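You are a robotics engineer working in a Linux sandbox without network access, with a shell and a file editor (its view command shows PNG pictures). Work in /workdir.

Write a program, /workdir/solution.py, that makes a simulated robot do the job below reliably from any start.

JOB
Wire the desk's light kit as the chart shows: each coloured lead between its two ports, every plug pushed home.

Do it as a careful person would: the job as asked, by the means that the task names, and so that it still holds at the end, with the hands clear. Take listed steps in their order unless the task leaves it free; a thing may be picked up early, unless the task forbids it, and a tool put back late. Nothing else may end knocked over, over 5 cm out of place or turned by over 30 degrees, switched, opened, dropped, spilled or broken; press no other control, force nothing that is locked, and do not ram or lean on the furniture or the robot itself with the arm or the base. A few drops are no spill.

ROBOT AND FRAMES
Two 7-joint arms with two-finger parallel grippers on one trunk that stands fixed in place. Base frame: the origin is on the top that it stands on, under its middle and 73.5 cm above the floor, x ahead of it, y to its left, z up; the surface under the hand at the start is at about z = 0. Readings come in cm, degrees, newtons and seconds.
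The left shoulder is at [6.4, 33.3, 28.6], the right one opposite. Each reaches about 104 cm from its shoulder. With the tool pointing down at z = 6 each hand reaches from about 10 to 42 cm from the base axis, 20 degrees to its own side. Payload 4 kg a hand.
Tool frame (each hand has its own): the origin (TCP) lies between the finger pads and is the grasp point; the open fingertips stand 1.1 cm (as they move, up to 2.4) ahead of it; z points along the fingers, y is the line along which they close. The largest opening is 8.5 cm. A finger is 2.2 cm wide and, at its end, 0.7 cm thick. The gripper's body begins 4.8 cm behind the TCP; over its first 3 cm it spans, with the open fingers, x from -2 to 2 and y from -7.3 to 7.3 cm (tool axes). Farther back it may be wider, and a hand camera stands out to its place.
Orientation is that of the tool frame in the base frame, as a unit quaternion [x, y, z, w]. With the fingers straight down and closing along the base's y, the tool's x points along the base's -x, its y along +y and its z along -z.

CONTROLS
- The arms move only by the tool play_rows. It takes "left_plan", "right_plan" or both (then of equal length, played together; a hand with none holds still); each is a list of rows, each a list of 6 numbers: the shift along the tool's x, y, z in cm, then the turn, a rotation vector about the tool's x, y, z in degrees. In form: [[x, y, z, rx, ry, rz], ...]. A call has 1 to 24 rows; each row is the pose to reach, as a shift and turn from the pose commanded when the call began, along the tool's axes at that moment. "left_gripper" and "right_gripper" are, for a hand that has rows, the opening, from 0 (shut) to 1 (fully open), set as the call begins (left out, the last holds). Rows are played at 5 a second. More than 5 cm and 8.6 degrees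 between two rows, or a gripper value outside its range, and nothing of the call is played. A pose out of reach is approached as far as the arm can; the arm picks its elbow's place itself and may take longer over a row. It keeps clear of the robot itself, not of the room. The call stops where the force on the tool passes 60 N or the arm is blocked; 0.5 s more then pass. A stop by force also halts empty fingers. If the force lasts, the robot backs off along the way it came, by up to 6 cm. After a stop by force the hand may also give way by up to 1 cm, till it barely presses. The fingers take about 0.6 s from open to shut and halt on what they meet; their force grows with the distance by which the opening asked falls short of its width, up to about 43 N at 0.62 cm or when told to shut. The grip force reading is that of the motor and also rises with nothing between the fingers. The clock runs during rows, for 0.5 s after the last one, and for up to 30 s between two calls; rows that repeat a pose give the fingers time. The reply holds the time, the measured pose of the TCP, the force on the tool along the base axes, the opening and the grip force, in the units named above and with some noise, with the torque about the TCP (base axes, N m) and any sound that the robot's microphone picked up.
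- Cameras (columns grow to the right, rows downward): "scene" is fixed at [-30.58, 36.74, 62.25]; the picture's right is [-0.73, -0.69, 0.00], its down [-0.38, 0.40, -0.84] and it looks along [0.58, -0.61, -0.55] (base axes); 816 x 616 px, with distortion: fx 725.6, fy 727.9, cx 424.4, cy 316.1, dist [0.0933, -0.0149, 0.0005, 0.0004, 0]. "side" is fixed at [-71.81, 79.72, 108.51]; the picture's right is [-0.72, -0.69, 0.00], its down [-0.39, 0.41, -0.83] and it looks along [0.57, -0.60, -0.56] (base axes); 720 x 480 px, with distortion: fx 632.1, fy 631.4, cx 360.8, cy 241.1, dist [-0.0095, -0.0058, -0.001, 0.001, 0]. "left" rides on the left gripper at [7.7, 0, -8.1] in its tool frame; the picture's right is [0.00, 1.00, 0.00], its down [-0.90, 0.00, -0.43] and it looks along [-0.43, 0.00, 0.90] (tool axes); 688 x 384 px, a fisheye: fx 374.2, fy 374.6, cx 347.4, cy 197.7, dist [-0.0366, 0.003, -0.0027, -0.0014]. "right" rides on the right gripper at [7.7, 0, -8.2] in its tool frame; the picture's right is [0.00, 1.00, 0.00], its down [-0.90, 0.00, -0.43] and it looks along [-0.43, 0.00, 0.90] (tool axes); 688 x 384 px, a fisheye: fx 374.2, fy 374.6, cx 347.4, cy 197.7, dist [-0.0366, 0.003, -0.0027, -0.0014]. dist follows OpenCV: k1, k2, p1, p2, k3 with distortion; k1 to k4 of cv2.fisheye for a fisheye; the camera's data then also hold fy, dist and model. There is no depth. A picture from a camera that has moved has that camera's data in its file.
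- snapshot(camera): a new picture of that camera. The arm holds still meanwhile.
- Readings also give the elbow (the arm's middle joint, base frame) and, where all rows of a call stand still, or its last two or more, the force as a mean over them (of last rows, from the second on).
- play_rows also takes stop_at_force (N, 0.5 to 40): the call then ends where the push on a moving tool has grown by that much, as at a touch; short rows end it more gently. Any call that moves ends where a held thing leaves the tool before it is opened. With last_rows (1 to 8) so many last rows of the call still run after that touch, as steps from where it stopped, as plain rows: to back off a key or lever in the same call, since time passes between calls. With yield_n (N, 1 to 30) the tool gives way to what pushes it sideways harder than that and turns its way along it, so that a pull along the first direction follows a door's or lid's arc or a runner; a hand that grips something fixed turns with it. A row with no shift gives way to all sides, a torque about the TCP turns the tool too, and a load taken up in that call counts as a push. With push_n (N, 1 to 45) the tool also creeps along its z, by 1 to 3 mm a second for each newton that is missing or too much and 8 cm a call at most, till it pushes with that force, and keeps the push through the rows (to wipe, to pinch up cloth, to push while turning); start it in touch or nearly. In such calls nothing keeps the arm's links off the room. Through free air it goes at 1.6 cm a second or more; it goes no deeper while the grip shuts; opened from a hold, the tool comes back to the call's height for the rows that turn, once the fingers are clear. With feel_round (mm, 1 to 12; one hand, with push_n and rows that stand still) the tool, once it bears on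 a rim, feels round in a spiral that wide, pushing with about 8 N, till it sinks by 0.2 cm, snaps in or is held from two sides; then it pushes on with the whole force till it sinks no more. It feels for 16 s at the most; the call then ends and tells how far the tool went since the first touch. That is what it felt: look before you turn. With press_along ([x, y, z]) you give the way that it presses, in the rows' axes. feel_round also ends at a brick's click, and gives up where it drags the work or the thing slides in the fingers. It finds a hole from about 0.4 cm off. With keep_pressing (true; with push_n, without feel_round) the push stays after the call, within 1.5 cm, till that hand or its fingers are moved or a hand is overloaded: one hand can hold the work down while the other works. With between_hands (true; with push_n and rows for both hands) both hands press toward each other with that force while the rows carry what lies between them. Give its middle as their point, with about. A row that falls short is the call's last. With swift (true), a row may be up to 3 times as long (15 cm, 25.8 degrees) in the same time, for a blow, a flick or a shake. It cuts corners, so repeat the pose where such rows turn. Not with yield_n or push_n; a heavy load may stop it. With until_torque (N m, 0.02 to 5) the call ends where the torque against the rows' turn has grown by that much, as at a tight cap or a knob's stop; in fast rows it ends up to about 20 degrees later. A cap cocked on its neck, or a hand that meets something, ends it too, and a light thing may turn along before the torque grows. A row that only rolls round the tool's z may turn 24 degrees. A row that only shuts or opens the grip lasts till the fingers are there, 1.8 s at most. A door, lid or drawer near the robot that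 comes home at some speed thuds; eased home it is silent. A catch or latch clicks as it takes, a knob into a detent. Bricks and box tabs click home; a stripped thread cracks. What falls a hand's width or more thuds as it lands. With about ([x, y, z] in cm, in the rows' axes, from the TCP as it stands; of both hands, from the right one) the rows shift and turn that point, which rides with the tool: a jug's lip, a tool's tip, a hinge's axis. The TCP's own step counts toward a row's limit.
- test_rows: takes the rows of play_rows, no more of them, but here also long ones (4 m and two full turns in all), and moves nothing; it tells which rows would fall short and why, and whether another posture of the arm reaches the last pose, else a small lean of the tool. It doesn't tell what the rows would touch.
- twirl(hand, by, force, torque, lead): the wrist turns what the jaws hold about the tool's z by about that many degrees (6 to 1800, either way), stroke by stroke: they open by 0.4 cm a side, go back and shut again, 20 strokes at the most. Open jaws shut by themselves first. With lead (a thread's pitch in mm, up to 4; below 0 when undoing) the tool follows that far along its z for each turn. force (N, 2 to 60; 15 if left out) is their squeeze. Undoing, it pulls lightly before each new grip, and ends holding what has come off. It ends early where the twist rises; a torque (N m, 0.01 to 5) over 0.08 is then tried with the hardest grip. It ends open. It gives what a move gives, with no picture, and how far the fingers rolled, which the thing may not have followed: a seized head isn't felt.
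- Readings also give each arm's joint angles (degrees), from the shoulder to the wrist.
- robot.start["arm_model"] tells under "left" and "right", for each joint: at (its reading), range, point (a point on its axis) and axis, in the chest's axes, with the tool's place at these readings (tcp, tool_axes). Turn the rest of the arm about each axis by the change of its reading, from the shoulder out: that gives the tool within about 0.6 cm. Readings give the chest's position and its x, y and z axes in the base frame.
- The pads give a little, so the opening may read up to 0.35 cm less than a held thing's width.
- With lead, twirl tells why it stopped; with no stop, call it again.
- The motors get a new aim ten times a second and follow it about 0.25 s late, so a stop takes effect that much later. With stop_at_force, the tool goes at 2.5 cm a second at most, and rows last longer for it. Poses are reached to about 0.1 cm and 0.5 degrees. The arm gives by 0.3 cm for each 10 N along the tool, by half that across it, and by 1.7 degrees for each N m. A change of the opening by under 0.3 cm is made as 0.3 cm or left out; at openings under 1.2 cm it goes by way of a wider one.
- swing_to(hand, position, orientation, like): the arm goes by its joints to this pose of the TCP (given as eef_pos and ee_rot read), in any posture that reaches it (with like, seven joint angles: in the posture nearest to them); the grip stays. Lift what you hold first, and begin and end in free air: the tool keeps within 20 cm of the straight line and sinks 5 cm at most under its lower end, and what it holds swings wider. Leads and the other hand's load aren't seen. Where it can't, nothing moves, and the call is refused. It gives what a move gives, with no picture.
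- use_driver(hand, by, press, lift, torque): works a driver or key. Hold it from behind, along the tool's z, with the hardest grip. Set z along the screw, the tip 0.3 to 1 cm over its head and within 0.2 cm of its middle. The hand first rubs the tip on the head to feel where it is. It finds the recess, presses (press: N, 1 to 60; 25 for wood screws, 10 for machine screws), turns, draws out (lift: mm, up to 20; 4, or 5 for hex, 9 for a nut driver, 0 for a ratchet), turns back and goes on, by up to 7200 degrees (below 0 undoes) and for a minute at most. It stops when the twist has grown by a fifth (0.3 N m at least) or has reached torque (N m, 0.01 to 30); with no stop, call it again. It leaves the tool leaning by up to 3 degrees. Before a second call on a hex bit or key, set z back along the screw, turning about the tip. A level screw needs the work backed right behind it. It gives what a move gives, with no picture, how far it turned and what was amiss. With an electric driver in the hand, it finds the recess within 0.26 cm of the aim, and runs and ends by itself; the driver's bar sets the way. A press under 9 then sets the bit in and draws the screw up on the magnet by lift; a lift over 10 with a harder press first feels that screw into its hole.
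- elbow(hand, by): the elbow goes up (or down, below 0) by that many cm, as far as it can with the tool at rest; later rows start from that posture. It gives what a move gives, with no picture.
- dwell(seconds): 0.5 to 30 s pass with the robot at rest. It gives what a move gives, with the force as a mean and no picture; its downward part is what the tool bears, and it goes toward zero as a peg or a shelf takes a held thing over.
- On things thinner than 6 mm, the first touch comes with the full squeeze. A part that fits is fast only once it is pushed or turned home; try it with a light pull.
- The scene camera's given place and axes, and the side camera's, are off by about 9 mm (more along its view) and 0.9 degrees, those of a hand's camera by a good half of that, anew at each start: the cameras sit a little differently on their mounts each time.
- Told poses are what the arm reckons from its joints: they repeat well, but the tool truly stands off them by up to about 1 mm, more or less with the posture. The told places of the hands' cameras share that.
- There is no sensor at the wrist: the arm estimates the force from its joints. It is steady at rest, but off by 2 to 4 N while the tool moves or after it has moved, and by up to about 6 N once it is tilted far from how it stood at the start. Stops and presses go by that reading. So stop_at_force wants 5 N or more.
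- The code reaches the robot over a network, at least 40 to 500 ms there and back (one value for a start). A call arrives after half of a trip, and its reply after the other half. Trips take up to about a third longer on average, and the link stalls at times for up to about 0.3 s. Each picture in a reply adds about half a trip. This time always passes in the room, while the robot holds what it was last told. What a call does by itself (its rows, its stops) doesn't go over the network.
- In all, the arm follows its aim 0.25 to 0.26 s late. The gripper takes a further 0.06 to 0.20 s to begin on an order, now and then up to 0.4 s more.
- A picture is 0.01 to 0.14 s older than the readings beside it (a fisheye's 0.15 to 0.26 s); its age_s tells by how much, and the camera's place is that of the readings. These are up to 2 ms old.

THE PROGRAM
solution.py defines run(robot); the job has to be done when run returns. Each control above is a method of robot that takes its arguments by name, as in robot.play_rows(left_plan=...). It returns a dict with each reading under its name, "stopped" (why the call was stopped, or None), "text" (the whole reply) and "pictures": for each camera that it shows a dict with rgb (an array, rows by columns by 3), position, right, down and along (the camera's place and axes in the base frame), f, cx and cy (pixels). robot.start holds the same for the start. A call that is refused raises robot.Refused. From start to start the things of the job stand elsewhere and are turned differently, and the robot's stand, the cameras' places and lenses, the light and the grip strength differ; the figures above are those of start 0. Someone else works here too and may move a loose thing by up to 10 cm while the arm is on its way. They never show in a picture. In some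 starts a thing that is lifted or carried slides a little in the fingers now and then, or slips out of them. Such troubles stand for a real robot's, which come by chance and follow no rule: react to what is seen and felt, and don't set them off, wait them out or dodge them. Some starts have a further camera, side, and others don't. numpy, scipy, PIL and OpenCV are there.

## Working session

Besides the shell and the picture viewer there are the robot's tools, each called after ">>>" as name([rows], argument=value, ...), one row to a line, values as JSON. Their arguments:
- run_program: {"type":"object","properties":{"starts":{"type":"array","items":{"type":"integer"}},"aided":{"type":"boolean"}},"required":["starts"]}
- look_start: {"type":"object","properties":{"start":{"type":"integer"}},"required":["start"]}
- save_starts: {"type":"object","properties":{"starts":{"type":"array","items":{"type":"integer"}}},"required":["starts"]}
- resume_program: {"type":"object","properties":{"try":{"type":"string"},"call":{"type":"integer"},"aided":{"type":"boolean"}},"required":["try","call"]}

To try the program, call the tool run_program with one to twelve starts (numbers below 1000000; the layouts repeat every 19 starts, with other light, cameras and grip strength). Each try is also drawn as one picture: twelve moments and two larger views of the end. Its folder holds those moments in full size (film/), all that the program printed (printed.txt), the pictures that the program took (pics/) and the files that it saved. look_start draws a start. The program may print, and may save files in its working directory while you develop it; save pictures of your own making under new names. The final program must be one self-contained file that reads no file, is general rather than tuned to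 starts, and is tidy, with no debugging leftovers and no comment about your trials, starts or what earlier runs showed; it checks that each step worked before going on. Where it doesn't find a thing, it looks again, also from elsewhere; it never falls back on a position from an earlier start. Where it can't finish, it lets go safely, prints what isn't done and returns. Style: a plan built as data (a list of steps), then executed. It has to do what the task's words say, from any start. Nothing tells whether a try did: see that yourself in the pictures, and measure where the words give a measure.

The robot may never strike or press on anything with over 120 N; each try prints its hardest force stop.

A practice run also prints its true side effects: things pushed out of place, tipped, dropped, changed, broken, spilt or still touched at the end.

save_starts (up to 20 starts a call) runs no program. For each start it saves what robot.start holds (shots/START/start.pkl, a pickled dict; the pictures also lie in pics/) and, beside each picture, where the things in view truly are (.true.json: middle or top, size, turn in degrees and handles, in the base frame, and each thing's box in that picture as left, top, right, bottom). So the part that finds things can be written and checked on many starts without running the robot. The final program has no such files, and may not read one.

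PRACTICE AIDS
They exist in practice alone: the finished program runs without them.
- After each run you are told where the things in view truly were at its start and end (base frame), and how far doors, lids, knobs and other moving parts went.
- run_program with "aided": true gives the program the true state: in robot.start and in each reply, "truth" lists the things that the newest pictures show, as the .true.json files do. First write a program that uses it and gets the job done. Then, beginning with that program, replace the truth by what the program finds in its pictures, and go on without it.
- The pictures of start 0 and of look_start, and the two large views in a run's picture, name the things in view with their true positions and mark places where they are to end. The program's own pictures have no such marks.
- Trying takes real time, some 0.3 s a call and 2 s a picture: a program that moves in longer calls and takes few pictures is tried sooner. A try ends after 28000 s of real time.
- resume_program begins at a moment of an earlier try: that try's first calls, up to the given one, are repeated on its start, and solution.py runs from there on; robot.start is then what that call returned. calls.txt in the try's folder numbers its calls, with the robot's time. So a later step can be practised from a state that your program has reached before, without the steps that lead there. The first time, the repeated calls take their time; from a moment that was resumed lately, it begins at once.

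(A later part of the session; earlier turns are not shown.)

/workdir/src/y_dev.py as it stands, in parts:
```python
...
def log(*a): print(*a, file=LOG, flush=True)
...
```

```bash
cd /workdir && grep -v "cand\|   port\|rank" runs/008_start0/log.txt | cut -c1-260 | head -150
```

```text
 step use left 0
      swing left [26.   54.98 36.  ] [-0.02  0.06 -0.02] [-35.  -2.  12.  99.   1.  83.  47.] [-27.  -3.  20.  99.   1.  83.  47.] None 5.3
 step calibrate right 0
      play right 2 None [ 44.61 -50.69  38.  ] [ 44.54 -50.66  38.06] F [-0.8, -0.1, 2.2] w 8.51 None  6.5
      swing right [ 26.23 -12.    38.  ] [-0.03 -0.01  0.01] [ -35.   23. -119.  101.   32.   90.   94.] [ -32.   24. -119.  100.   33.   92.   92.] None 19.4
      play right 8 None [ 26.23 -12.    13.63] [ 26.21 -12.02  13.62] F [1.6, -1.1, 1.3] w 8.51 None  21.8
    SHOT 0 calibrate 
find_board (np.float32(0.93413466), array([ 32.99, -15.52,   2.58]))
      swing right [27.22 -9.52 13.63] [-0.02 -0.03 -0.01] [  6.  30. -70. 130.  56.  50.  67.] [  6.  30. -69. 130.  55.  49.  68.] None 24.7
    SHOT 1 calibrate 
      swing right [ 25.62 -14.23  12.  ] [ 0.04 -0.01  0.02] [ 22.  19. -37. 132.  31.  40.  47.] [ 22.  19. -37. 131.  31.  40.  47.] None 27.5
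    SHOT 2 calibrate 
      swing right [ 21.99 -15.22  11.85] [0.   0.01 0.03] [ 12.  15. -42. 138.  20.  32.  20.] [ 12.  16. -42. 137.  20.  33.  20.] None 30.2
    SHOT 3 calibrate 
      swing right [ 21.99 -21.82  11.85] [ 0.03 -0.03 -0.03] [ -20.   15.  -63.  144.   26.   32. -155.] [ -17.   14.  -60.  144.   24.   31. -152.] None 40.3
    SHOT 4 calibrate 
adjust 27 0.3418467515998128 0.8673100159258114 [ -0.1    0.12  -1.15  -0.26  -0.99  -0.16  32.49 -15.95  -0.02]
 step use right 40
      swing right [ 26.02 -55.02  36.  ] [-0.   -0.01  0.05] [-17.  -3.  29. 100.   2.  83.  46.] [-18.  -3.  28.  99.   2.  83.  46.] None 52.4
 step calibrate left 5
      swing left [26.72 -3.94 30.  ] [-0.02 -0.07 -0.02] [ 39.  17. -39.  93.  24.  72.  96.] [ 39.  18. -40.  93.  24.  72.  96.] None 56.2
      play left 6 None [26.72 -3.94 13.63] [26.71 -3.9  13.58] F [0.9, -3.4, 0.3] w 8.51 None  58.2
    SHOT 5 calibrate 
      swing left [ 26.72 -21.94  13.63] [ 0.   -0.01  0.02] [73. 44. -4. 75. 17. 60. 95.] [72. 44. -6. 74. 19. 60. 94.] None 61.1
    SHOT 6 calibrate 
      swing left [ 25.12 -16.31  12.  ] [-0.01 -0.    0.08] [82. 43. 17. 80. -5. 62. 63.] [81. 43. 14. 80. -3. 62. 62.] None 64.1
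    SHOT 7 calibrate 
      swing left [ 21.49 -15.32  11.85] [-0.   -0.03  0.05] [ 88.  39.  25.  90. -19.  55.  34.] [ 86.  39.  22.  90. -17.  54.  32.] None 67.0
    SHOT 8 calibrate 
      swing left [21.5  -9.64 11.85] [ 0.01  0.02 -0.04] [ 100.   38.   46.  102.  -33.   54. -130.] [  99.   38.   46.  102.  -33.   54. -130.] None 76.4
    SHOT 9 calibrate 
adjust 27 0.19841273418586627 1.4625776444803635 [  0.14   0.12  -0.5    0.27  -0.12   0.2   32.43 -15.86  -0.15]
 step survey left 76
      swing left [24.51 -0.86 27.21] [ 0.   -0.    0.03] [ 52.  12. -16. 100.   9.  66. -71.] [ 51.  12. -16. 100.   9.  66. -71.] None 81.5
    SHOT 10 survey [('bla', [17.2, 11.8, 0.6], 77, 90), ('bla', [19.2, -12.5, 0.6], -68, 90), ('red', [23.9, 13.4, 0.7], 73, 90), ('red', [23.9, -11.0, 0.7], -73, 90), ('yel', [20.0, -19.5, 0.7], 78, 90), ('yel', [22.0, -43.8, 0.7], -68, 90), ('blu', [29.9, -4
      swing left [ 24.43 -25.02  27.21] [-0.03  0.02 -0.06] [ 76.  43.   4.  50.   2.  86. -74.] [ 76.  43.   3.  50.   3.  86. -74.] None 85.1
    SHOT 11 survey [('bla', [17.2, 11.8, 0.6], 77, 90), ('bla', [19.2, -12.5, 0.6], -68, 90), ('red', [23.9, 13.4, 0.7], 73, 90), ('red', [23.9, -11.0, 0.7], -73, 90), ('yel', [20.0, -19.5, 0.7], 78, 90), ('yel', [22.0, -43.8, 0.7], -68, 90), ('blu', [29.9, -4
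  under {'black': set(), 'red': set(), 'yellow': set(), 'blue': set()}
 step decide left 85
CARRY yellow DIMMER A left [ 19.98 -19.18   0.7 ] 78 grasp [ 19.91 -19.47   2.47] [ 0.  0. -1.] goal [ 30.65 -15.86   5.47] None 0.2 2.8 0 [  84.   42.   16.   82.  -13.   57. -143.]
 step use left 85
 step approach left 85
      swing left [ 19.91 -19.47  11.47] [-0.01 -0.   -0.05] [  84.   42.   16.   82.  -13.   57. -143.] [  85.   42.   18.   82.  -14.   57. -142.] None 93.3
 step take_aim left 93
    SHOT 12 take_aim [('bla', [17.2, 11.8, 0.6], 77, 90), ('bla', [19.2, -12.5, 0.6], -68, 90), ('red', [23.9, 13.4, 0.7], 73, 90), ('red', [23.9, -11.0, 0.7], -73, 90), ('yel', [20.0, -19.5, 0.7], 78, 90), ('yel', [22.0, -43.8, 0.7], -68, 90), ('blu', [29.9, 
    aim [-0.03 -0.15  0.  ] 0.0 0.97
 step pinch left 93
      play left 4 2.8 [ 19.89 -19.62   8.47] [ 19.92 -19.59   8.48] F [-0.3, -0.4, -0.4] w 2.8 None  95.6
      play left 16 None [ 19.89 -19.62   2.47] [ 19.91 -19.6    2.45] F [-0.3, -1.4, 0.0] w 2.8 None  99.5
      play left 3 0 [ 19.89 -19.62   2.47] [ 19.91 -19.61   2.47] F [-0.4, -1.4, 0.3] w 1.36 None  101.3
 step bring left 101
      play left 24 None [ 24.26 -17.31   8.07] [ 24.32 -17.3    8.13] F [-0.5, -1.7, -1.0] w 1.36 None  106.9
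      play left 8 None [ 27.05 -15.85   8.07] [ 27.04 -15.81   8.07] F [-1.8, -2.3, -0.9] w 1.36 None  109.3
 step push_home left 109
    SHOT 13 line_up [('bla', [17.2, 11.8, 0.6], 77, 90), ('bla', [19.2, -12.5, 0.6], -68, 90), ('red', [23.9, 13.4, 0.7], 73, 90), ('red', [23.9, -11.0, 0.7], -73, 90), ('yel', [27.3, -15.9, 6.3], 0, 90), ('yel', [18.5, -32.8, 0.9], -81, 90), ('blu', [29.9, -4
    held [-0.1   0.    0.02] [-0.   -2.37  0.  ] 0.88 believed [ 27.32 -15.81   6.3 ]
      play left 8 None [ 29.13 -15.85   5.46] [ 29.13 -15.9    5.48] F [-0.1, -0.6, 0.6] w 1.36 None  112.0
      play left 12 None [ 31.13 -15.86   5.46] [ 30.   -15.91   5.58] F [-2.6, -2.2, 1.7] w 1.36 None stopped in row 9 (left hand): the force on the tool changed by as much as was asked; the commanded pose now lies on the row's line, as far along as th 114.6
    touch 0.83
      play left 5 None [ 30.   -15.91   5.58] [ 30.62 -15.95   5.85] F [-2.2, -1.9, 1.0] w 1.36 None stopped in row 5 (left hand): it sank and bears again, or is held from two sides; the commanded pose is now the measured one 127.6
    felt 0.21 [-0.21 -0.09  0.39]
      play left 13 None [ 32.83 -15.96   5.85] [ 30.87 -15.92   5.62] F [-25.8, 4.1, 3.8] w 1.36 snap  131.0
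    pushed -0.04
      play left 1 None [ 30.87 -15.92   5.62] [ 30.83 -15.91   5.56] F [-2.9, -2.2, -0.8] w 1.36 None  132.0
 step let_go left 132
      play left 3 2.8 [ 30.87 -15.92   5.62] [ 30.88 -15.86   5.65] F [-0.8, -1.4, -0.1] w 2.85 None  133.6
      play left 5 None [ 30.95 -15.92  12.  ] [ 30.97 -15.91  12.04] F [-0.4, -1.5, -0.3] w 2.85 None  135.4
      play left 2 8.5 [ 30.95 -15.92  16.  ] [ 30.84 -15.89  16.  ] F [1.0, -0.3, 0.0] w 8.51 None  136.6
 step survey left 137
      swing left [ 24.43 -25.02  27.21] [-0.01 -0.   -0.02] [ 76.  43.   4.  50.   2.  86. -74.] [ 76.  43.   3.  50.   2.  86. -74.] None 138.7
    SHOT 14 survey [('bla', [17.2, 11.8, 0.6], 77, 90), ('bla', [19.2, -12.5, 0.6], -68, 90), ('red', [23.9, 13.4, 0.7], 73, 90), ('red', [23.9, -11.0, 0.7], -73, 90), ('yel', [31.0, -16.0, 3.8], 0, 88), ('yel', [18.9, -32.3, 0.7], -91, 90), ('blu', [29.9, -4.
      swing left [24.51 -0.86 27.21] [-0.03  0.04  0.  ] [ 52.  12. -16. 100.   9.  66. -71.] [ 53.  12. -14. 100.   8.  66. -70.] None 142.2
    SHOT 15 survey [('bla', [17.2, 11.8, 0.6], 77, 90), ('bla', [19.2, -12.5, 0.6], -68, 90), ('red', [23.9, 13.4, 0.7], 73, 90), ('red', [23.9, -11.0, 0.7], -73, 90), ('yel', [31.0, -16.0, 3.8], 0, 88), ('yel', [18.9, -32.3, 0.7], -91, 90), ('blu', [29.9, -4.
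  under {'black': set(), 'red': set(), 'yellow': set(), 'blue': {'yellow'}}
 step decide left 142
CARRY black POWER USB left [ 19.08 -12.31   0.6 ] -68 grasp [ 18.97 -12.03   2.45] [ 0.  0. -1.] goal [30.69  2.39  5.55] None 0.1 3.0999999999999996 0 [ 56.  37. -28.  97.  22.  51. -25.]
 step use left 142
 step approach left 142
      swing left [ 18.97 -12.03  11.45] [-0.02  0.01  0.01] [ 56.  37. -28.  97.  22.  51. -25.] [ 56.  37. -28.  98.  22.  50. -25.] None 149.2
 step take_aim left 149
    SHOT 16 take_aim [('bla', [17.2, 11.8, 0.6], 77, 90), ('bla', [19.2, -12.5, 0.6], -68, 90), ('red', [23.9, 13.4, 0.7], 73, 90), ('red', [23.9, -11.0, 0.7], -73, 90), ('yel', [31.0, -16.0, 3.8], 0, 88), ('yel', [18.9, -32.3, 0.7], -91, 90), ('blu', [29.9, -
    aim [ 0.01 -0.03  0.  ] -0.1 0.97
 step pinch left 149
      play left 4 3.0999999999999996 [ 18.98 -12.07   8.45] [ 18.95 -12.05   8.44] F [0.3, -1.0, -0.2] w 3.12 None  151.9
      play left 16 None [ 18.98 -12.07   2.45] [ 18.94 -12.08   2.47] F [-1.7, -0.8, -0.2] w 3.12 None  155.9
      play left 3 0 [ 18.98 -12.07   2.45] [ 18.95 -12.08   2.48] F [-1.6, -0.9, -0.1] w 1.73 None  157.6
 step bring left 158
      play left 24 None [21.6  -7.38  8.15] [21.62 -7.3   8.13] F [-0.5, -0.7, -0.8] w 1.73 None  163.2
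      play left 24 None [27.09  2.4   8.15] [27.15  2.44  8.11] F [-0.7, -2.0, 0.5] w 1.68 None  168.7
 step push_home left 169
    SHOT 17 line_up [('bla', [16.8, 12.0, 0.8], 63, 90), ('bla', [27.6, 2.3, 6.2], 0, 90), ('red', [23.9, 13.4, 0.7], 73, 90), ('red', [23.9, -11.0, 0.7], -73, 90), ('yel', [31.0, -16.0, 3.8], 0, 88), ('yel', [18.9, -32.3, 0.7], -91, 90), ('blu', [29.9, -4.3, 
    held [-0.11  0.   -0.11] [-0.   -2.17  0.  ] 0.95 believed [27.45  2.44  6.23]
      play left 8 None [29.19  2.4   5.69] [29.22  2.45  5.65] F [-0.7, -1.4, -0.3] w 1.68 None  171.6
      play left 12 None [31.19  2.39  5.69] [29.91  2.35  5.7 ] F [-2.1, -0.9, -1.1] w 1.68 None stopped in row 8 (left hand): the force on the tool changed by as much as was asked; the commanded pose now lies on the row's line, as far along as th 174.0
    touch 0.98
      play left 5 None [29.91  2.35  5.7 ] [30.68  2.33  5.88] F [-1.8, -3.6, -3.6] w 1.68 None stopped in row 5 (left hand): it sank and bears again, or is held from two sides; the commanded pose is now the measured one 181.7
    felt 0.21 [-0.21 -0.06  0.19]
      play left 13 None [32.89  2.32  5.88] [30.76  2.3   5.74] F [-1.8, -1.2, 0.3] w 1.68 snap stopped in row 11 (left hand): the force on the tool changed by as much as was asked; the commanded pose now lies on the row's line, as far along as t 184.8
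    pushed 0.13
      play left 1 None [30.76  2.3   5.74] [30.64  2.26  5.63] F [-3.7, -1.3, -2.2] w 1.68 None  185.7
 step let_go left 186
      play left 3 3.0999999999999996 [30.76  2.3   5.74] [30.79  2.28  5.73] F [-0.8, -1.1, 0.4] w 3.07 None  187.3
      play left 5 None [30.84  2.3  12.  ] [30.83  2.32 11.99] F [0.2, -2.1, -1.0] w 3.07 None  189.0
      play left 2 8.5 [30.84  2.3  16.  ] [30.89  2.28 15.97] F [-0.3, -1.5, -0.2] w 8.51 None  190.7
 step survey left 191
      swing left [24.51 -0.86 27.21] [-0.05 -0.01  0.05] [ 55.  12. -12. 100.   8.  66. -69.] [ 54.  12. -13. 100.   8.  66. -70.] None 192.5
    SHOT 18 survey [('bla', [15.6, 15.1, 0.6], 96, 90), ('bla', [31.0, 2.2, 3.8], 0, 88), ('red', [23.9, 13.4, 0.7], 73, 90), ('red', [23.9, -11.0, 0.7], -73, 90), ('yel', [31.0, -16.0, 3.8], 0, 88), ('yel', [18.9, -32.3, 0.7], -91, 90), ('blu', [29.9, -4.3, 0
      swing left [ 24.43 -25.02  27.21] [-0.03 -0.06 -0.06] [ 76.  43.   4.  50.   2.  86. -74.] [ 76.  43.   2.  49.   3.  86. -74.] None 196.1
    SHOT 19 survey [('bla', [15.6, 15.1, 0.6], 96, 90), ('bla', [31.0, 2.2, 3.8], 0, 88), ('red', [23.9, 13.4, 0.7], 73, 90), ('red', [23.9, -11.0, 0.7], -73, 90), ('yel', [31.0, -16.0, 3.8], 0, 88), ('yel', [18.9, -32.3, 0.7], -91, 90), ('blu', [29.9, -4.3, 0
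  under {'black': set(), 'red': {'black'}, 'yellow': set(), 'blue': {'yellow'}}
 step decide left 196
CARRY black PAD right [15.47 15.33  0.6 ] 97 grasp [15.5  15.03  2.45] [ 0.  0. -1.] goal [30.72 11.05  5.55] None 0.7 3.0999999999999996 0 [ 65.  38. -21.  93.  16.  52.   4.]
 step use left 196
      swing left [26.   54.98 36.  ] [-0.02  0.03  0.02] [-35.  -2.  12.  99.   1.  83.  47.] [-32.  -2.  15.  99.   1.  84.  47.] None 206.5
 step approach right 52
      swing right [15.5  15.03 30.  ] [-0.08  0.03  0.03] [ 64.  28. -25.  74.  12.  81.   9.] [ 64.  28. -24.  74.  11.  81.   9.] None 211.1
      play right 6 None [15.5  15.03 11.45] [15.5 15.  11.4] F [0.0, -2.2, 1.0] w 8.51 None  213.0
 step take_aim right 213
    SHOT 20 take_aim [('bla', [15.6, 15.1, 0.6], 96, 90), ('bla', [31.0, 2.2, 3.8], 0, 88), ('red', [23.9, 13.4, 0.7], 73, 90), ('red', [23.9, -11.0, 0.7], -73, 90), ('yel', [31.0, -16.0, 3.8], 0, 88), ('yel', [18.9, -32.3, 0.7], -91, 90), ('blu', [29.9, -4.3,
    aim [ 0.15 -0.35  0.  ] -1.7 0.95
 step pinch right 213
      play right 4 3.0999999999999996 [15.65 14.68  8.45] [15.66 14.67  8.44] F [1.1, -0.9, -0.2] w 3.07 None  215.2
      play right 17 None [15.65 14.68  2.45] [15.65 14.69  2.4 ] F [-0.4, 0.3, 0.9] w 3.07 None  219.4
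      play right 3 0 [15.65 14.68  2.45] [15.66 14.68  2.43] F [1.1, -1.7, 1.3] w 1.73 None  221.0
 step bring right 221
      play right 24 None [20.5  13.15  8.15] [20.49 13.18  8.14] F [0.5, -0.8, -0.7] w 1.73 None  226.6
      play right 16 None [27.12 11.05  8.15] [27.13 11.08  8.14] F [-0.5, -1.1, 0.4] w 1.73 None  230.5
 step push_home right 230
    SHOT 21 line_up [('bla', [27.5, 11.0, 6.3], 1, 90), ('bla', [31.0, 2.2, 3.7], 0, 89), ('red', [23.9, 13.4, 0.7], 73, 90), ('red', [23.9, -11.0, 0.7], -73, 90), ('yel', [31.0, -16.0, 3.8], 0, 88), ('yel', [18.9, -32.3, 0.7], -91, 90), ('blu', [29.9, -4.3, 0
    held [ 0.03 -0.   -0.09] [ 0.   -3.66 -0.  ] 0.95 believed [27.43 11.08  6.31]
      play right 8 None [29.12 11.05  5.63] [29.12 11.02  5.61] F [0.0, -2.3, -0.2] w 1.73 None  233.3
      play right 12 None [31.12 11.05  5.63] [29.99 11.04  5.72] F [-0.7, -0.7, 0.5] w 1.73 None stopped in row 9 (right hand): the force on the tool changed by as much as was asked; the commanded pose now lies on the row's line, as far along as t 235.8
    touch 0.83
      play right 5 None [29.99 11.04  5.72] [30.11 11.    5.86] F [-1.6, -0.6, 3.1] w 1.73 None stopped in row 5 (right hand): it sank and bears again, or is held from two sides; the commanded pose is now the measured one 241.1
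    felt 0.71 [-0.71 -0.05  0.23]
      play right 15 None [32.82 11.    5.86] [30.39 11.03  5.8 ] F [-1.4, -2.9, 1.8] w 1.68 None stopped in row 13 (right hand): the force on the tool changed by as much as was asked; the commanded pose now lies on the row's line, as far along as  244.4
    pushed 0.43
      play right 1 None [30.39 11.03  5.8 ] [30.31 11.05  5.7 ] F [-2.2, -2.1, -3.5] w 1.68 None  245.4
      play right 13 None [27.12 11.05  8.15] [27.13 11.03  8.12] F [0.0, -0.7, 1.2] w 1.68 None  248.8
    SHOT 22 line_up [('bla', [27.5, 11.0, 6.3], 0, 90), ('bla', [31.0, 2.2, 3.7], 0, 89), ('red', [23.9, 13.4, 0.7], 73, 90), ('red', [23.9, -11.0, 0.7], -73, 90), ('yel', [31.0, -16.0, 3.8], 0, 88), ('yel', [18.9, -32.3, 0.7], -91, 90), ('blu', [29.9, -4.3, 0
    held [-0.01 -0.   -0.08] [-0.   -4.09  0.  ] 0.96 believed [27.43 11.03  6.29]
      play right 8 None [29.17 11.05  5.63] [29.12 11.02  5.63] F [-0.1, -1.5, 0.8] w 1.68 None  251.6
      play right 12 None [31.17 11.05  5.63] [29.82 11.04  5.72] F [0.3, -2.4, 2.1] w 1.68 None stopped in row 5 (right hand): the force on the tool changed by as much as was asked; the commanded pose now lies on the row's line, as far along as t 253.4
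    touch 1.05
      play right 5 None [29.82 11.04  5.72] [30.55 10.98  6.08] F [-0.6, -2.0, 1.9] w 1.68 None stopped in row 5 (right hand): it sank and bears again, or is held from two sides; the commanded pose is now the measured one 266.7
    felt 0.32 [-0.32 -0.07  0.45]
      play right 13 None [32.87 10.98  6.08] [30.39 11.    5.94] F [-1.4, -0.5, 1.0] w 1.68 None stopped in row 11 (right hand): the force on the tool changed by as much as was asked; the commanded pose now lies on the row's line, as far along as  269.5
    pushed 0.48
      play right 1 None [30.39 11.    5.94] [30.2  11.02  5.73] F [-1.7, 1.4, -3.2] w 1.68 None  270.5
      play right 14 None [27.12 11.05  8.15] [27.11 11.12  8.17] F [2.2, -0.8, 1.7] w 1.68 None  274.1
```

```bash
cd /workdir && grep -v "^over\|^after\|^red\|^black\|^yellow" runs/007_start0/log.txt | cut -c1-130 | head -110
```

```text
/workdir/runs/007_start0 0
True
down [23.77 13.15  2.58] [-0.   -0.   -0.01] F [-0.8 -0.8 -0.1] T [0.1, 0.03, -0.05] w 3.44 None None 22.3
shut [23.77 13.14  2.59] [ 0.07 -0.09 -0.01] F [-0.83 -0.83 -0.09] T [0.1, 0.03, -0.05] w 1.36 None None 24.3
OFFSET [0.   0.25 0.  ]
pre [29.28 -3.4   5.49] [-0.   -0.11 -0.23] F [-0.8 -2.   0.1] T [0.19, 0.04, 0.06] w 1.36 None None 28.7
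rest [29.26 -3.4   5.51] [-0.   -0.11 -0.23] F [-0.79 -2.09  0.14] T [0.2, 0.04, 0.06] w 1.36 None None 30.5
  push -1.20 [29.71 -3.44  5.5 ] [-0.   -0.11 -0.23] F [-0.89 -1.89 -1.49] T [0.15, 0.08, 0.07] w 1.36 None None 31.9
  push -1.05 [29.76 -3.48  5.51] [-0.   -0.23 -0.11] F [-3.43 -2.35 -0.89] T [0.08, 0.11, 0.03] w 1.36 None None 33.3
  push -0.90 [29.76 -3.52  5.51] [-0.11 -0.34 -0.  ] F [-5.2  -2.9  -0.78] T [0.07, 0.15, 0.01] w 1.36 None None 34.7
  push -0.75 [29.88 -3.69  5.55] [-0.34 -0.34  0.23] F [-5.19 -4.18 -0.25] T [-0.09, 0.27, -0.07] w 1.36 None None 36.0
  push -0.60 [29.95 -3.71  5.54] [-0.23 -0.34  0.23] F [-5.49 -3.28 -0.62] T [-0.07, 0.26, -0.06] w 1.36 None None 37.4
  push -0.45 [29.98 -3.71  5.55] [-0.23 -0.46  0.34] F [-7.57 -4.02 -0.41] T [-0.06, 0.29, -0.08] w 1.36 None None 38.7
  push -0.30 [30.09 -3.71  5.56] [-0.23 -0.46  0.34] F [-8.32 -4.13 -0.16] T [-0.06, 0.29, -0.08] w 1.36 None None 40.1
  push -0.15 [30.14 -3.71  5.57] [-0.23 -0.57  0.34] F [-10.1   -3.97   0.68] T [-0.05, 0.3, -0.08] w 1.36 None None 41.4
  push -0.00 [30.21 -3.71  5.56] [-0.23 -0.57  0.34] F [-11.92  -3.46   2.79] T [-0.03, 0.28, -0.08] w 1.36 None None 42.8
  push 0.15 [30.26 -3.71  5.56] [-0.11 -0.8   0.34] F [-14.17  -3.74   3.4 ] T [0.01, 0.26, -0.1] w 1.36 None None 44.1
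  push 0.30 [30.26 -3.71  5.58] [-0.   -0.92  0.34] F [-15.55  -3.     4.02] T [0.01, 0.24, -0.07] w 1.36 None None 45.5
  push 0.45 [30.65 -3.7   5.57] [-0.23 -0.8   0.34] F [-12.46  -4.32   2.23] T [0.01, 0.22, -0.08] w 1.36 None snap 46.9
  push 0.60 [30.66 -3.7   5.58] [-0.11 -0.92  0.34] F [-14.8   -4.22   2.98] T [0.01, 0.25, -0.06] w 1.36 None None 48.2
open [30.65 -3.7   5.57] [-0.34 -0.57 -0.  ] F [-1.19 -0.88 -0.86] T [0.02, 0.02, -0.01] w 2.72 None None 52.0
down [ 21.99 -14.17   2.94] [0. 0. 0.] F [ 0.6 -3.2  6.6] T [-0.01, 0.12, 0.0] w 3.39 None None 61.1
shut [ 21.77 -14.2    2.92] [ 0.05 -0.16 -0.  ] F [-0.53 -3.21  6.93] T [-0.05, 0.25, -0.02] w 1.36 None None 63.0
OFFSET [ 0.   -0.25  0.  ]
pre [ 29.1  -11.42   5.11] [0. 0. 0.] F [-0.5 -0.8 -1.1] T [-0.04, -0.02, 0.12] w 1.36 None None 66.9
rest [ 29.08 -11.43   5.13] [0. 0. 0.] F [-0.47 -0.76 -1.06] T [-0.04, -0.03, 0.11] w 1.36 None None 68.7
  push -1.20 [ 29.58 -11.74   5.53] [ 0.11 -0.    0.23] F [-2.76  0.36 -0.7 ] T [-0.08, 0.03, 0.13] w 1.36 None None 70.0
  push -1.05 [ 29.59 -11.74   5.54] [ 0.23 -0.11  0.34] F [-5.2   0.92  0.26] T [-0.07, 0.07, 0.15] w 1.36 None None 71.4
  push -0.90 [ 29.59 -11.74   5.55] [ 0.23 -0.23  0.34] F [-7.15  1.21  0.67] T [-0.05, 0.1, 0.15] w 1.36 None None 72.8
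  push -0.75 [ 29.6  -11.74   5.55] [ 0.23 -0.34  0.34] F [-9.15  1.62  1.17] T [-0.03, 0.13, 0.17] w 1.36 None None 74.2
  push -0.60 [ 29.6  -11.74   5.56] [ 0.34 -0.46  0.46] F [-11.36   2.27   1.79] T [-0.03, 0.16, 0.18] w 1.36 None None 75.5
  push -0.45 [ 29.61 -11.74   5.56] [ 0.34 -0.57  0.46] F [-13.19   2.41   2.16] T [-0.04, 0.2, 0.19] w 1.36 None None 76.8
  push -0.30 [ 29.62 -11.74   5.57] [ 0.46 -0.69  0.46] F [-15.17   2.76   2.65] T [-0.03, 0.21, 0.2] w 1.36 None None 78.2
  push -0.15 [ 29.63 -11.75   5.56] [ 0.34 -1.03  0.57] F [-17.42   2.71   2.92] T [-0.13, 0.33, 0.16] w 1.36 None None 79.5
  push -0.00 [ 29.63 -11.75   5.56] [ 0.34 -1.15  0.69] F [-19.26   2.98   3.15] T [-0.14, 0.36, 0.17] w 1.36 None None 80.9
  push 0.15 [ 29.63 -11.76   5.58] [ 0.34 -1.15  0.69] F [-20.99   3.17   3.54] T [-0.14, 0.39, 0.17] w 1.36 None None 82.3
  push 0.30 [ 29.63 -11.76   5.58] [ 0.57 -1.37  0.8 ] F [-22.79   3.41   3.91] T [-0.14, 0.41, 0.17] w 1.36 None None 83.6
  push 0.45 [ 29.64 -11.76   5.58] [ 0.57 -1.37  0.8 ] F [-25.09   4.33   6.19] T [-0.1, 0.41, 0.2] w 1.36 None None 85.0
  push 0.60 [ 29.64 -11.76   5.59] [ 0.57 -1.6   0.92] F [-26.77   4.75   6.67] T [-0.1, 0.43, 0.21] w 1.36 None None 86.3
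touch [ 29.59 -11.78   5.57] [0. 0. 0.] F [-0.2 -0.4 -0.7] T [-0.07, 0.12, 0.2] w 1.36 stopped in row 1 (left hand): the force on 
feel [ 30.66 -11.5    6.11] [0. 0. 0.] F [-9.93 -0.18  0.84] T [0.02, -0.37, 0.03] w 1.36 stopped in row 5 (left hand): it sank an
]
the left tool went since the first touch: [1.04, 0.25, 0.55]
chest position: [0.01, -0.02, 28.57]
chest axes: [[1.0, 0.0, 0.0], [0.0, 1.0, 0.0], [0.0, 0.0, 1.0]]
heard: snap
stopped in row 5 (left hand): it sank and bears again, or is held from two sides; the commanded pose is now the measured one
open [ 30.66 -11.5    6.1 ] [0. 0. 0.] F [-1.8   0.13 -0.67] T [0.06, -0.32, 0.01] w 2.72 None None 97.4
down [17.12 11.34  2.57] [-0.07  0.09 -0.1 ] F [-0.3 -1.8 -0.8] T [0.24, -0.11, 0.07] w 3.44 None None 107.0
shut [17.11 11.34  2.57] [-0.07  0.09 -0.1 ] F [-0.34 -1.78 -0.77] T [0.24, -0.1, 0.07] w 1.73 None None 109.0
OFFSET [0.   0.   0.15]
pre [29.3  11.08  5.76] [ 0.11 -0.   -0.23] F [ 0.4 -1.3 -1.1] T [0.2, 0.07, -0.06] w 1.68 None None 113.3
rest [29.29 11.07  5.79] [ 0.11 -0.   -0.23] F [ 0.29 -1.36 -1.14] T [0.19, 0.05, -0.06] w 1.68 None None 115.1
  push -1.20 [29.64 11.05  5.77] [ 0.11 -0.   -0.34] F [-0.04 -0.21  0.15] T [0.05, 0.02, -0.07] w 1.68 None None 116.4
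  push -1.05 [29.72 11.06  5.69] [ 0.11 -0.23 -0.23] F [-1.87  0.18 -2.22] T [-0.02, 0.1, -0.03] w 1.68 None None 117.8
  push -0.90 [29.89 11.08  5.67] [ 0.11 -0.23 -0.23] F [-2.91 -0.5  -1.69] T [-0.01, 0.22, -0.04] w 1.68 None None 119.1
  push -0.75 [29.91 11.07  5.67] [ 0.23 -0.23 -0.23] F [-4.18 -0.12 -1.09] T [0.02, 0.21, -0.03] w 1.68 None None 120.5
  push -0.60 [29.98 11.09  5.69] [ 0.23 -0.46 -0.11] F [-6.75 -0.81 -0.42] T [0.07, 0.16, -0.05] w 1.68 None None 121.8
  push -0.45 [29.99 11.1   5.7 ] [ 0.23 -0.57 -0.  ] F [-8.91 -2.34 -0.2 ] T [0.04, 0.21, -0.1] w 1.68 None None 123.2
  push -0.30 [30.1  11.08  5.7 ] [ 0.11 -0.57 -0.  ] F [-9.87 -2.9  -0.13] T [0.07, 0.21, -0.12] w 1.68 None None 124.5
  push -0.15 [30.15 11.08  5.71] [ 0.23 -0.69 -0.  ] F [-11.39  -2.43   0.44] T [0.05, 0.26, -0.12] w 1.68 None None 125.9
  push -0.00 [30.2  11.09  5.73] [ 0.23 -0.8   0.11] F [-14.06  -2.26   0.58] T [0.04, 0.18, -0.14] w 1.68 None None 127.3
  push 0.15 [30.26 11.09  5.69] [ 0.23 -1.03  0.11] F [-16.46  -2.15   1.1 ] T [-0.05, 0.2, -0.11] w 1.68 None None 128.6
  push 0.30 [30.65 11.06  5.69] [ 0.23 -0.69 -0.  ] F [-12.41  -2.06  -1.18] T [0.18, 0.11, -0.05] w 1.68 None snap 130.0
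  push 0.45 [30.65 11.06  5.69] [ 0.23 -0.8  -0.  ] F [-15.02  -2.68  -0.44] T [0.17, 0.12, -0.04] w 1.68 None None 131.4
  push 0.60 [30.66 11.06  5.7 ] [ 0.23 -1.03  0.11] F [-17.45  -3.26   0.13] T [0.15, 0.14, -0.03] w 1.68 None None 132.7
open [30.64 11.06  5.67] [ 0.11 -0.34 -0.23] F [-1.15 -0.49 -1.07] T [0.13, -0.05, -0.04] w 2.69 None None 136.4
down [18.31 -5.19  2.48] [ 0.07 -0.25 -0.06] F [-0.5 -1.4  0.7] T [0.15, -0.13, -0.01] w 3.44 None None 146.6
shut [18.32 -5.21  2.52] [ 0.08 -0.08 -0.06] F [-0.53 -1.47  0.85] T [0.13, -0.11, 0.0] w 1.73 None None 148.5
OFFSET [0.  0.  0.3]
pre [29.28  2.32  5.9 ] [0.   0.23 0.23] F [-2.1 -1.5  0.8] T [0.3, -0.22, 0.03] w 1.73 None None 153.3
rest [29.27  2.31  5.92] [0.   0.11 0.23] F [-2.15 -1.5   0.81] T [0.31, -0.21, 0.02] w 1.73 None None 155.0
  push -1.20 [29.68  2.32  5.92] [0.   0.11 0.34] F [-2.64 -0.72  0.46] T [0.22, -0.25, 0.07] w 1.73 None None 156.4
  push -1.05 [29.8   2.33  5.93] [ 0.    0.   -0.23] F [-2.2  -1.03  0.58] T [0.26, -0.16, 0.12] w 1.73 None None 157.7
  push -0.90 [29.8   2.32  5.94] [ 0.11 -0.11 -0.23] F [-4.51 -1.14  1.62] T [0.27, -0.12, 0.13] w 1.73 None None 159.1
  push -0.75 [29.81  2.32  5.94] [ 0.11 -0.23 -0.11] F [-6.74 -1.32  2.05] T [0.27, -0.08, 0.15] w 1.73 None None 160.4
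  push -0.60 [29.81  2.32  5.95] [ 0.23 -0.34 -0.  ] F [-8.97 -1.4   2.49] T [0.27, -0.05, 0.15] w 1.73 None None 161.8
  push -0.45 [29.82  2.32  5.95] [ 0.23 -0.46 -0.  ] F [-11.23  -1.37   2.95] T [0.28, -0.02, 0.16] w 1.73 None None 163.1
  push -0.30 [29.82  2.32  5.95] [ 0.23 -0.69  0.11] F [-13.58  -1.24   3.48] T [0.27, 0.01, 0.17] w 1.73 None None 164.5
  push -0.15 [29.83  2.32  5.95] [ 0.34 -0.8   0.11] F [-15.87  -1.08   4.  ] T [0.28, 0.04, 0.19] w 1.73 None None 165.8
  push -0.00 [29.83  2.32  5.95] [ 0.34 -0.92  0.11] F [-18.15  -0.94   4.53] T [0.3, 0.07, 0.21] w 1.73 None None 167.2
  push 0.15 [29.84  2.32  5.95] [ 0.34 -1.26  0.23] F [-22.16  -1.     5.5 ] T [0.29, 0.13, 0.23] w 1.73 None None 168.6
  push 0.30 [29.84  2.33  5.95] [ 0.46 -1.26  0.34] F [-23.53  -1.98   5.49] T [0.27, 0.15, 0.2] w 1.73 None None 169.9
  push 0.45 [29.85  2.33  5.95] [ 0.46 -1.38  0.34] F [-25.68  -2.32   5.96] T [0.25, 0.19, 0.21] w 1.68 None None 171.3
  push 0.60 [29.85  2.33  5.94] [ 0.57 -1.72  0.34] F [-28.6   -1.72   6.86] T [0.28, 0.21, 0.24] w 1.68 None None 172.6
touch [29.82  2.43  5.88] [0. 0. 0.] F [-1.2 -1.9 -2.1] T [0.21, -0.03, 0.11] w 1.68 stopped in row 1 (left hand): the force on th
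feel [30.73  2.28  5.92] [0. 0. 0.] F [-13.4   -1.24   0.34] T [0.41, -0.14, 0.05] w 1.68 stopped in row 5 (left hand): it sank an
80.0, -190.0]
the left tool went since the first touch: [0.9, -0.05, 0.04]
chest position: [0.01, -0.02, 28.57]
chest axes: [[1.0, 0.0, 0.0], [0.0, 1.0, 0.0], [0.0, 0.0, 1.0]]
stopped in row 5 (left hand): it sank and bears again, or is held from two sides; the commanded pose is now the measured one
open [30.73  2.28  5.92] [0. 0. 0.] F [-0.83 -2.31 -0.2 ] T [0.19, -0.03, 0.05] w 2.69 None None 182.6
down [ 19.91 -19.72   2.55] [0.18 0.14 0.09] F [-0.8 -0.3  0.6] T [-0.08, -0.11, 0.03] w 3.36 None None 192.9
shut [ 19.9  -19.73   2.56] [0.18 0.14 0.09] F [-0.87 -0.28  0.57] T [-0.09, -0.12, 0.03] w 1.36 None None 194.8
OFFSET [0.  0.  0.2]
pre [ 29.24 -15.9    5.67] [-0.   -0.11 -0.  ] F [-0.2  0.1 -0.5] T [-0.09, -0.08, 0.02] w 1.36 None None 199.2
rest [ 29.22 -15.9    5.69] [-0.   -0.11 -0.  ] F [-0.27  0.07 -0.51] T [-0.08, -0.09, 0.02] w 1.36 None None 201.0
  push -1.20 [ 29.69 -15.92   5.64] [-0.   -0.11 -0.  ] F [-0.72 -1.95 -1.9 ] T [0.15, -0.16, 0.03] w 1.36 None None 202.3
  push -1.05 [ 29.76 -15.93   5.59] [-0.   -0.34 -0.  ] F [-1.78 -1.87 -1.64] T [0.22, 0.03, 0.05] w 1.36 None None 203.7
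  push -0.90 [ 29.8  -15.93   5.6 ] [-0.   -0.34  0.11] F [-2.65 -1.92 -2.17] T [0.21, 0.05, 0.04] w 1.36 None None 205.0
  push -0.75 [ 29.89 -15.93   5.62] [-0.   -0.46  0.11] F [-3.86 -1.26 -2.28] T [0.17, 0.02, 0.1] w 1.36 None None 206.4
  push -0.60 [ 29.94 -15.92   5.62] [ 0.11 -0.46  0.11] F [-4.72 -1.05 -2.38] T [0.17, 0.06, 0.12] w 1.36 None None 207.8
  push -0.45 [ 29.95 -15.92   5.62] [ 0.11 -0.57  0.23] F [-6.31 -0.49 -2.04] T [0.17, 0.06, 0.14] w 1.36 None None 209.1
  push -0.30 [ 30.08 -15.92   5.61] [ 0.11 -0.57  0.23] F [-7.5   0.12 -1.77] T [0.18, 0.01, 0.11] w 1.36 None None 210.5
  push -0.15 [ 30.11 -15.92   5.62] [ 0.23 -0.69  0.23] F [-8.51  0.4  -1.52] T [0.18, 0.06, 0.12] w 1.36 None None 211.9
  push -0.00 [ 30.15 -15.93   5.61] [ 0.23 -0.8   0.34] F [-9.9   0.65 -1.34] T [0.2, 0.07, 0.11] w 1.36 None None 213.3
  push 0.15 [ 30.19 -15.93   5.61] [ 0.23 -0.92  0.34] F [-11.77   1.28  -0.7 ] T [0.18, 0.08, 0.13] w 1.36 None None 214.6
  push 0.30 [ 30.24 -15.93   5.63] [ 0.34 -1.03  0.46] F [-13.59   1.5   -0.44] T [0.19, 0.13, 0.15] w 1.36 None None 216.0
  push 0.45 [ 30.27 -15.92   5.63] [ 0.23 -1.15  0.34] F [-14.53   0.9   -0.5 ] T [0.18, 0.15, 0.13] w 1.36 None None 217.3
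```

```bash
cd /workdir && cat > lg.sh <<'E'
#!/bin/bash
# lg.sh run  : short log
grep -v "cand\|   port\|rank\|swing\|  play\| step \|SHOT" runs/$1/log.txt | cut -c1-${2:-200}
E
chmod +x lg.sh; for r in 008_start0 008_start1 008_start12; do echo == $r; ./lg.sh $r; done
```

```text
== 008_start0
find_board (np.float32(0.93413466), array([ 32.99, -15.52,   2.58]))
adjust 27 0.3418467515998128 0.8673100159258114 [ -0.1    0.12  -1.15  -0.26  -0.99  -0.16  32.49 -15.95  -0.02]
adjust 27 0.19841273418586627 1.4625776444803635 [  0.14   0.12  -0.5    0.27  -0.12   0.2   32.43 -15.86  -0.15]
  under {'black': set(), 'red': set(), 'yellow': set(), 'blue': set()}
CARRY yellow DIMMER A left [ 19.98 -19.18   0.7 ] 78 grasp [ 19.91 -19.47   2.47] [ 0.  0. -1.] goal [ 30.65 -15.86   5.47] None 0.2 2.8 0 [  84.   42.   16.   82.  -13.   57. -143.]
    aim [-0.03 -0.15  0.  ] 0.0 0.97
    held [-0.1   0.    0.02] [-0.   -2.37  0.  ] 0.88 believed [ 27.32 -15.81   6.3 ]
    touch 0.83
    felt 0.21 [-0.21 -0.09  0.39]
    pushed -0.04
  under {'black': set(), 'red': set(), 'yellow': set(), 'blue': {'yellow'}}
CARRY black POWER USB left [ 19.08 -12.31   0.6 ] -68 grasp [ 18.97 -12.03   2.45] [ 0.  0. -1.] goal [30.69  2.39  5.55] None 0.1 3.0999999999999996 0 [ 56.  37. -28.  97.  22.  51. -25.]
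    aim [ 0.01 -0.03  0.  ] -0.1 0.97
    held [-0.11  0.   -0.11] [-0.   -2.17  0.  ] 0.95 believed [27.45  2.44  6.23]
    touch 0.98
    felt 0.21 [-0.21 -0.06  0.19]
    pushed 0.13
  under {'black': set(), 'red': {'black'}, 'yellow': set(), 'blue': {'yellow'}}
CARRY black PAD right [15.47 15.33  0.6 ] 97 grasp [15.5  15.03  2.45] [ 0.  0. -1.] goal [30.72 11.05  5.55] None 0.7 3.0999999999999996 0 [ 65.  38. -21.  93.  16.  52.   4.]
    aim [ 0.15 -0.35  0.  ] -1.7 0.95
    held [ 0.03 -0.   -0.09] [ 0.   -3.66 -0.  ] 0.95 believed [27.43 11.08  6.31]
    touch 0.83
    felt 0.71 [-0.71 -0.05  0.23]
    pushed 0.43
    held [-0.01 -0.   -0.08] [-0.   -4.09  0.  ] 0.96 believed [27.43 11.03  6.29]
    touch 1.05
    felt 0.32 [-0.32 -0.07  0.45]
    pushed 0.48
    held [ 0.01 -0.   -0.12] [ 0. -4. -0.] 0.96 believed [27.41 11.11  6.34]
    touch 0.84
    felt 0.69 [-0.69 -0.07  0.22]
    pushed 0.46
SETBACK push_home the plug did not go in
  under {'black': set(), 'red': {'black'}, 'yellow': set(), 'blue': {'yellow'}}
CARRY black PAD right [15.49 15.08  0.6 ] 98 grasp [15.53 14.78  2.45] [ 0.  0. -1.] goal [30.72 11.05  5.55] None 0.1 3.0999999999999996 0 [ 72.  37. -10.  94.   8.  50.  13.]
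    aim [ 0.16 -0.1   0.  ] -2.5 0.95
    held [ 0.    0.   -0.06] [-0.   -4.74  0.  ] 0.95 believed [27.4  11.    6.26]
    touch 0.87
    felt 0.27 [-0.27 -0.08  0.47]
    pushed 0.44
    held [ 0.06  0.   -0.11] [-0.   -4.97 -0.  ] 0.95 believed [27.34 11.09  6.34]
    touch 0.79
    felt -0.07 [ 0.07 -0.03  0.19]
  under {'black': set(), 'red': {'black'}, 'yellow': set(), 'blue': {'yellow'}}
CARRY red DIMMER IN right [ 23.86 -10.92   0.7 ] -73 grasp [ 23.64 -10.2    2.5 ] [ 0.  0. -1.] goal [ 30.27 -11.45   5.5 ] None 1.2 2.3 0 [103.  28.  69. 133. -39.  44. -79.]
    aim [ 0.   -0.06  0.  ] 0.4 0.98
    held [-0.05 -0.   -0.04] [ 0.   -1.73  0.  ] 0.9 believed [ 27.49 -11.42   6.34]
    touch 0.96
    felt -0.1 [ 0.1  -0.02  0.3 ]
  under {'black': set(), 'red': {'black'}, 'yellow': set(), 'blue': {'red', 'yellow'}}
Traceback (most recent call last):
  File "solution.py", line 1297, in run
    try: _run(robot)
         ~~~~^^^^^^^
  File "solution.py", line 1267, in run
    plan = (step(*arguments) or []) + plan
            ~~~~^^^^^^^^^^^^
  File "solution.py", line 1133, in decide
    ways = planner.choose()
  File "solution.py", line 946, in choose
    ways = self.shifts(other, self.loops[plug.colour]) or ways
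           ~~~~~~~~~~~^^^^^^^^^^^^^^^^^^^^^^^^^^^^^^^^
  File "solution.py", line 997, in shifts
    for cost, i, pose, opening in self.handholds(plug, now, balls)[:30]:
                                  ~~~~~~~~~~~~~~^^^^^^^^^^^^^^^^^^
  File "solution.py", line 1011, in handholds
    for i in [len(line) - 1] * (plug.quality > 0.7) + list(range(len(line) - 3, 5, -1)):
             ~~~~~~~~~~~~~~~~^~~~~~~~~~~~~~~~~~~~~~
TypeError: can't multiply sequence by non-int of type 'numpy.bool'

== 008_start1
find_board (np.float32(0.9353613), array([ 32.48, -10.63,   3.06]))
adjust 28 0.3072780201106666 0.8974202870403956 [ -0.31   0.12  -0.68  -0.36  -0.37   0.39  32.46 -11.02  -0.17]
adjust 26 0.34132347854159917 1.2928570507530646 [  0.34   0.03  -0.11   0.22   0.34  -0.25  32.46 -10.94   0.06]
  under {'black': set(), 'red': set(), 'yellow': {'blue'}, 'blue': set()}
CARRY black POWER USB left [ 17.48 -18.72   0.6 ] -63 grasp [ 17.34 -18.46   2.45] [ 0.  0. -1.] goal [30.66  7.3   5.55] None 0.1 3.0999999999999996 0 [ 69.  41. -14.  85.  11.  55. -23.]
    aim [0.06 0.06 0.  ] -0.3 0.96
    held [-0.07  0.   -0.07] [ 0.   -0.84  0.  ] 0.98 believed [27.34  7.29  6.29]
    touch 0.95
    felt 0.01 [-0.01 -0.06  0.1 ]
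  under {'black': {'red'}, 'red': set(), 'yellow': {'blue'}, 'blue': set()}
CARRY red POWER 12 V right [19.43 15.84  0.7 ] 68 grasp [19.32 15.56  2.47] [ 0.  0. -1.] goal [30.72  1.24  5.47] None 0.7 2.8 0 [ 65.  39. -15.  90.  12.  53. -16.]
    aim [-0.06 -0.21  0.  ] -0.3 0.98
    held [-0.05  0.   -0.06] [-0.   -1.64 -0.  ] 0.94 believed [27.46  1.25  6.28]
    touch 0.85
    felt -0.07 [ 0.07 -0.    0.17]
  under {'black': {'red'}, 'red': set(), 'yellow': {'blue'}, 'blue': set()}
Traceback (most recent call last):
  File "solution.py", line 1297, in run
    try: _run(robot)
         ~~~~^^^^^^^
  File "solution.py", line 1267, in run
    plan = (step(*arguments) or []) + plan
            ~~~~^^^^^^^^^^^^
  File "solution.py", line 1133, in decide
    ways = planner.choose()
  File "solution.py", line 942, in choose
    ways = self.shifts(plug)
  File "solution.py", line 997, in shifts
    for cost, i, pose, opening in self.handholds(plug, now, balls)[:30]:
                                  ~~~~~~~~~~~~~~^^^^^^^^^^^^^^^^^^
  File "solution.py", line 1011, in handholds
    for i in [len(line) - 1] * (plug.quality > 0.7) + list(range(len(line) - 3, 5, -1)):
             ~~~~~~~~~~~~~~~~^~~~~~~~~~~~~~~~~~~~~~
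TypeError: can't multiply sequence by non-int of type 'numpy.bool'

== 008_start12
find_board (np.float32(0.7421694), array([ 32.47, -31.54,   4.02]))
adjust 18 0.40166790559485854 1.4159330269602848 [  0.43  -0.29   0.58  -0.01   0.17   0.12  32.39 -31.01   0.44]
adjust 26 0.3665717348731043 2.58887275947551 [  0.11  -0.22   0.26  -0.5   -1.27   1.71  32.11 -31.35  -2.09]
  under {'black': set(), 'red': set(), 'yellow': set(), 'blue': set()}
CARRY blue STRIP right [ 23.98 -57.5    0.7 ] -86 grasp [ 23.96 -57.2    2.5 ] [ 0.  0. -1.] goal [ 30.75 -48.17   5.5 ] None 1.3 2.3 0 [-54.  18.  -1. 129.   0.  33. -33.]
    aim [ 1.18 -0.51  0.  ] 4.3 0.75
SETBACK take_aim the plug is not where it was
  under {'black': set(), 'red': set(), 'yellow': set(), 'blue': set()}
CARRY yellow SPOT right [ 21.22 -56.94   0.7 ] -70 grasp [ 21.13 -56.7    2.59] [-0.04  0.11 -0.99] goal [ 30.74 -42.02   5.59] None 0.6 2.8 0 [-63.  21.  -5. 124.   1.  42. -11.]
    aim [-0.22 -0.12  0.  ] -0.3 0.96
    held [-0.15 -0.   -0.  ] [-0.   -4.17  0.  ] 0.89 believed [ 27.35 -42.04   6.31]
    touch 0.83
    felt 0.28 [-0.28  0.04  0.31]
    pushed 0.31
    held [-0.16  0.   -0.02] [-0.   -2.85  0.  ] 0.87 believed [ 27.42 -42.04   6.28]
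    touch 0.84
    felt -0.02 [ 0.02 -0.    0.18]
  under {'black': set(), 'red': set(), 'yellow': set(), 'blue': {'yellow'}}
CARRY red POWER 12 V right [23.4   1.34  0.7 ] 64 grasp [23.27  1.07  2.47] [ 0.  0. -1.] goal [ 30.52 -18.77   5.47] None 0.3 2.8 0 [ 23.  41. -60. 113.  45.  53. -42.]
    aim [-0.01 -0.19  0.  ] -1.3 0.98
    held [-0.17  0.   -0.08] [ 0. -3.  0.] 0.94 believed [ 27.28 -18.78   6.26]
    touch 0.55
    pushed -0.2
  under {'black': {'red'}, 'red': set(), 'yellow': set(), 'blue': {'yellow'}}
CARRY blue STRIP right [ 25.35 -58.42   0.7 ] -82 grasp [ 25.31 -58.12   2.47] [ 0.  0. -1.] goal [ 30.75 -48.17   5.47] None 0.2 2.8 0 [-53.  19.  -1. 126.   0.  35. -30.]
    aim [-0.08 -0.17  0.  ] 0.3 0.97
    held [-0.07  0.   -0.02] [-0.   -2.14  0.  ] 0.92 believed [ 27.4  -48.22   6.26]
    touch 0.95
    felt -0.01 [0.01 0.08 0.16]
  under {'black': {'red'}, 'red': set(), 'yellow': set(), 'blue': {'yellow'}}
Traceback (most recent call last):
  File "solution.py", line 1297, in run
    try: _run(robot)
         ~~~~^^^^^^^
  File "solution.py", line 1267, in run
    plan = (step(*arguments) or []) + plan
            ~~~~^^^^^^^^^^^^
  File "solution.py", line 1133, in decide
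    ways = planner.choose()
  File "solution.py", line 942, in choose
    ways = self.shifts(plug)
  File "solution.py", line 997, in shifts
    for cost, i, pose, opening in self.handholds(plug, now, balls)[:30]:
                                  ~~~~~~~~~~~~~~^^^^^^^^^^^^^^^^^^
  File "solution.py", line 1011, in handholds
    for i in [len(line) - 1] * (plug.quality > 0.7) + list(range(len(line) - 3, 5, -1)):
             ~~~~~~~~~~~~~~~~^~~~~~~~~~~~~~~~~~~~~~
TypeError: can't multiply sequence by non-int of type 'numpy.bool'
```

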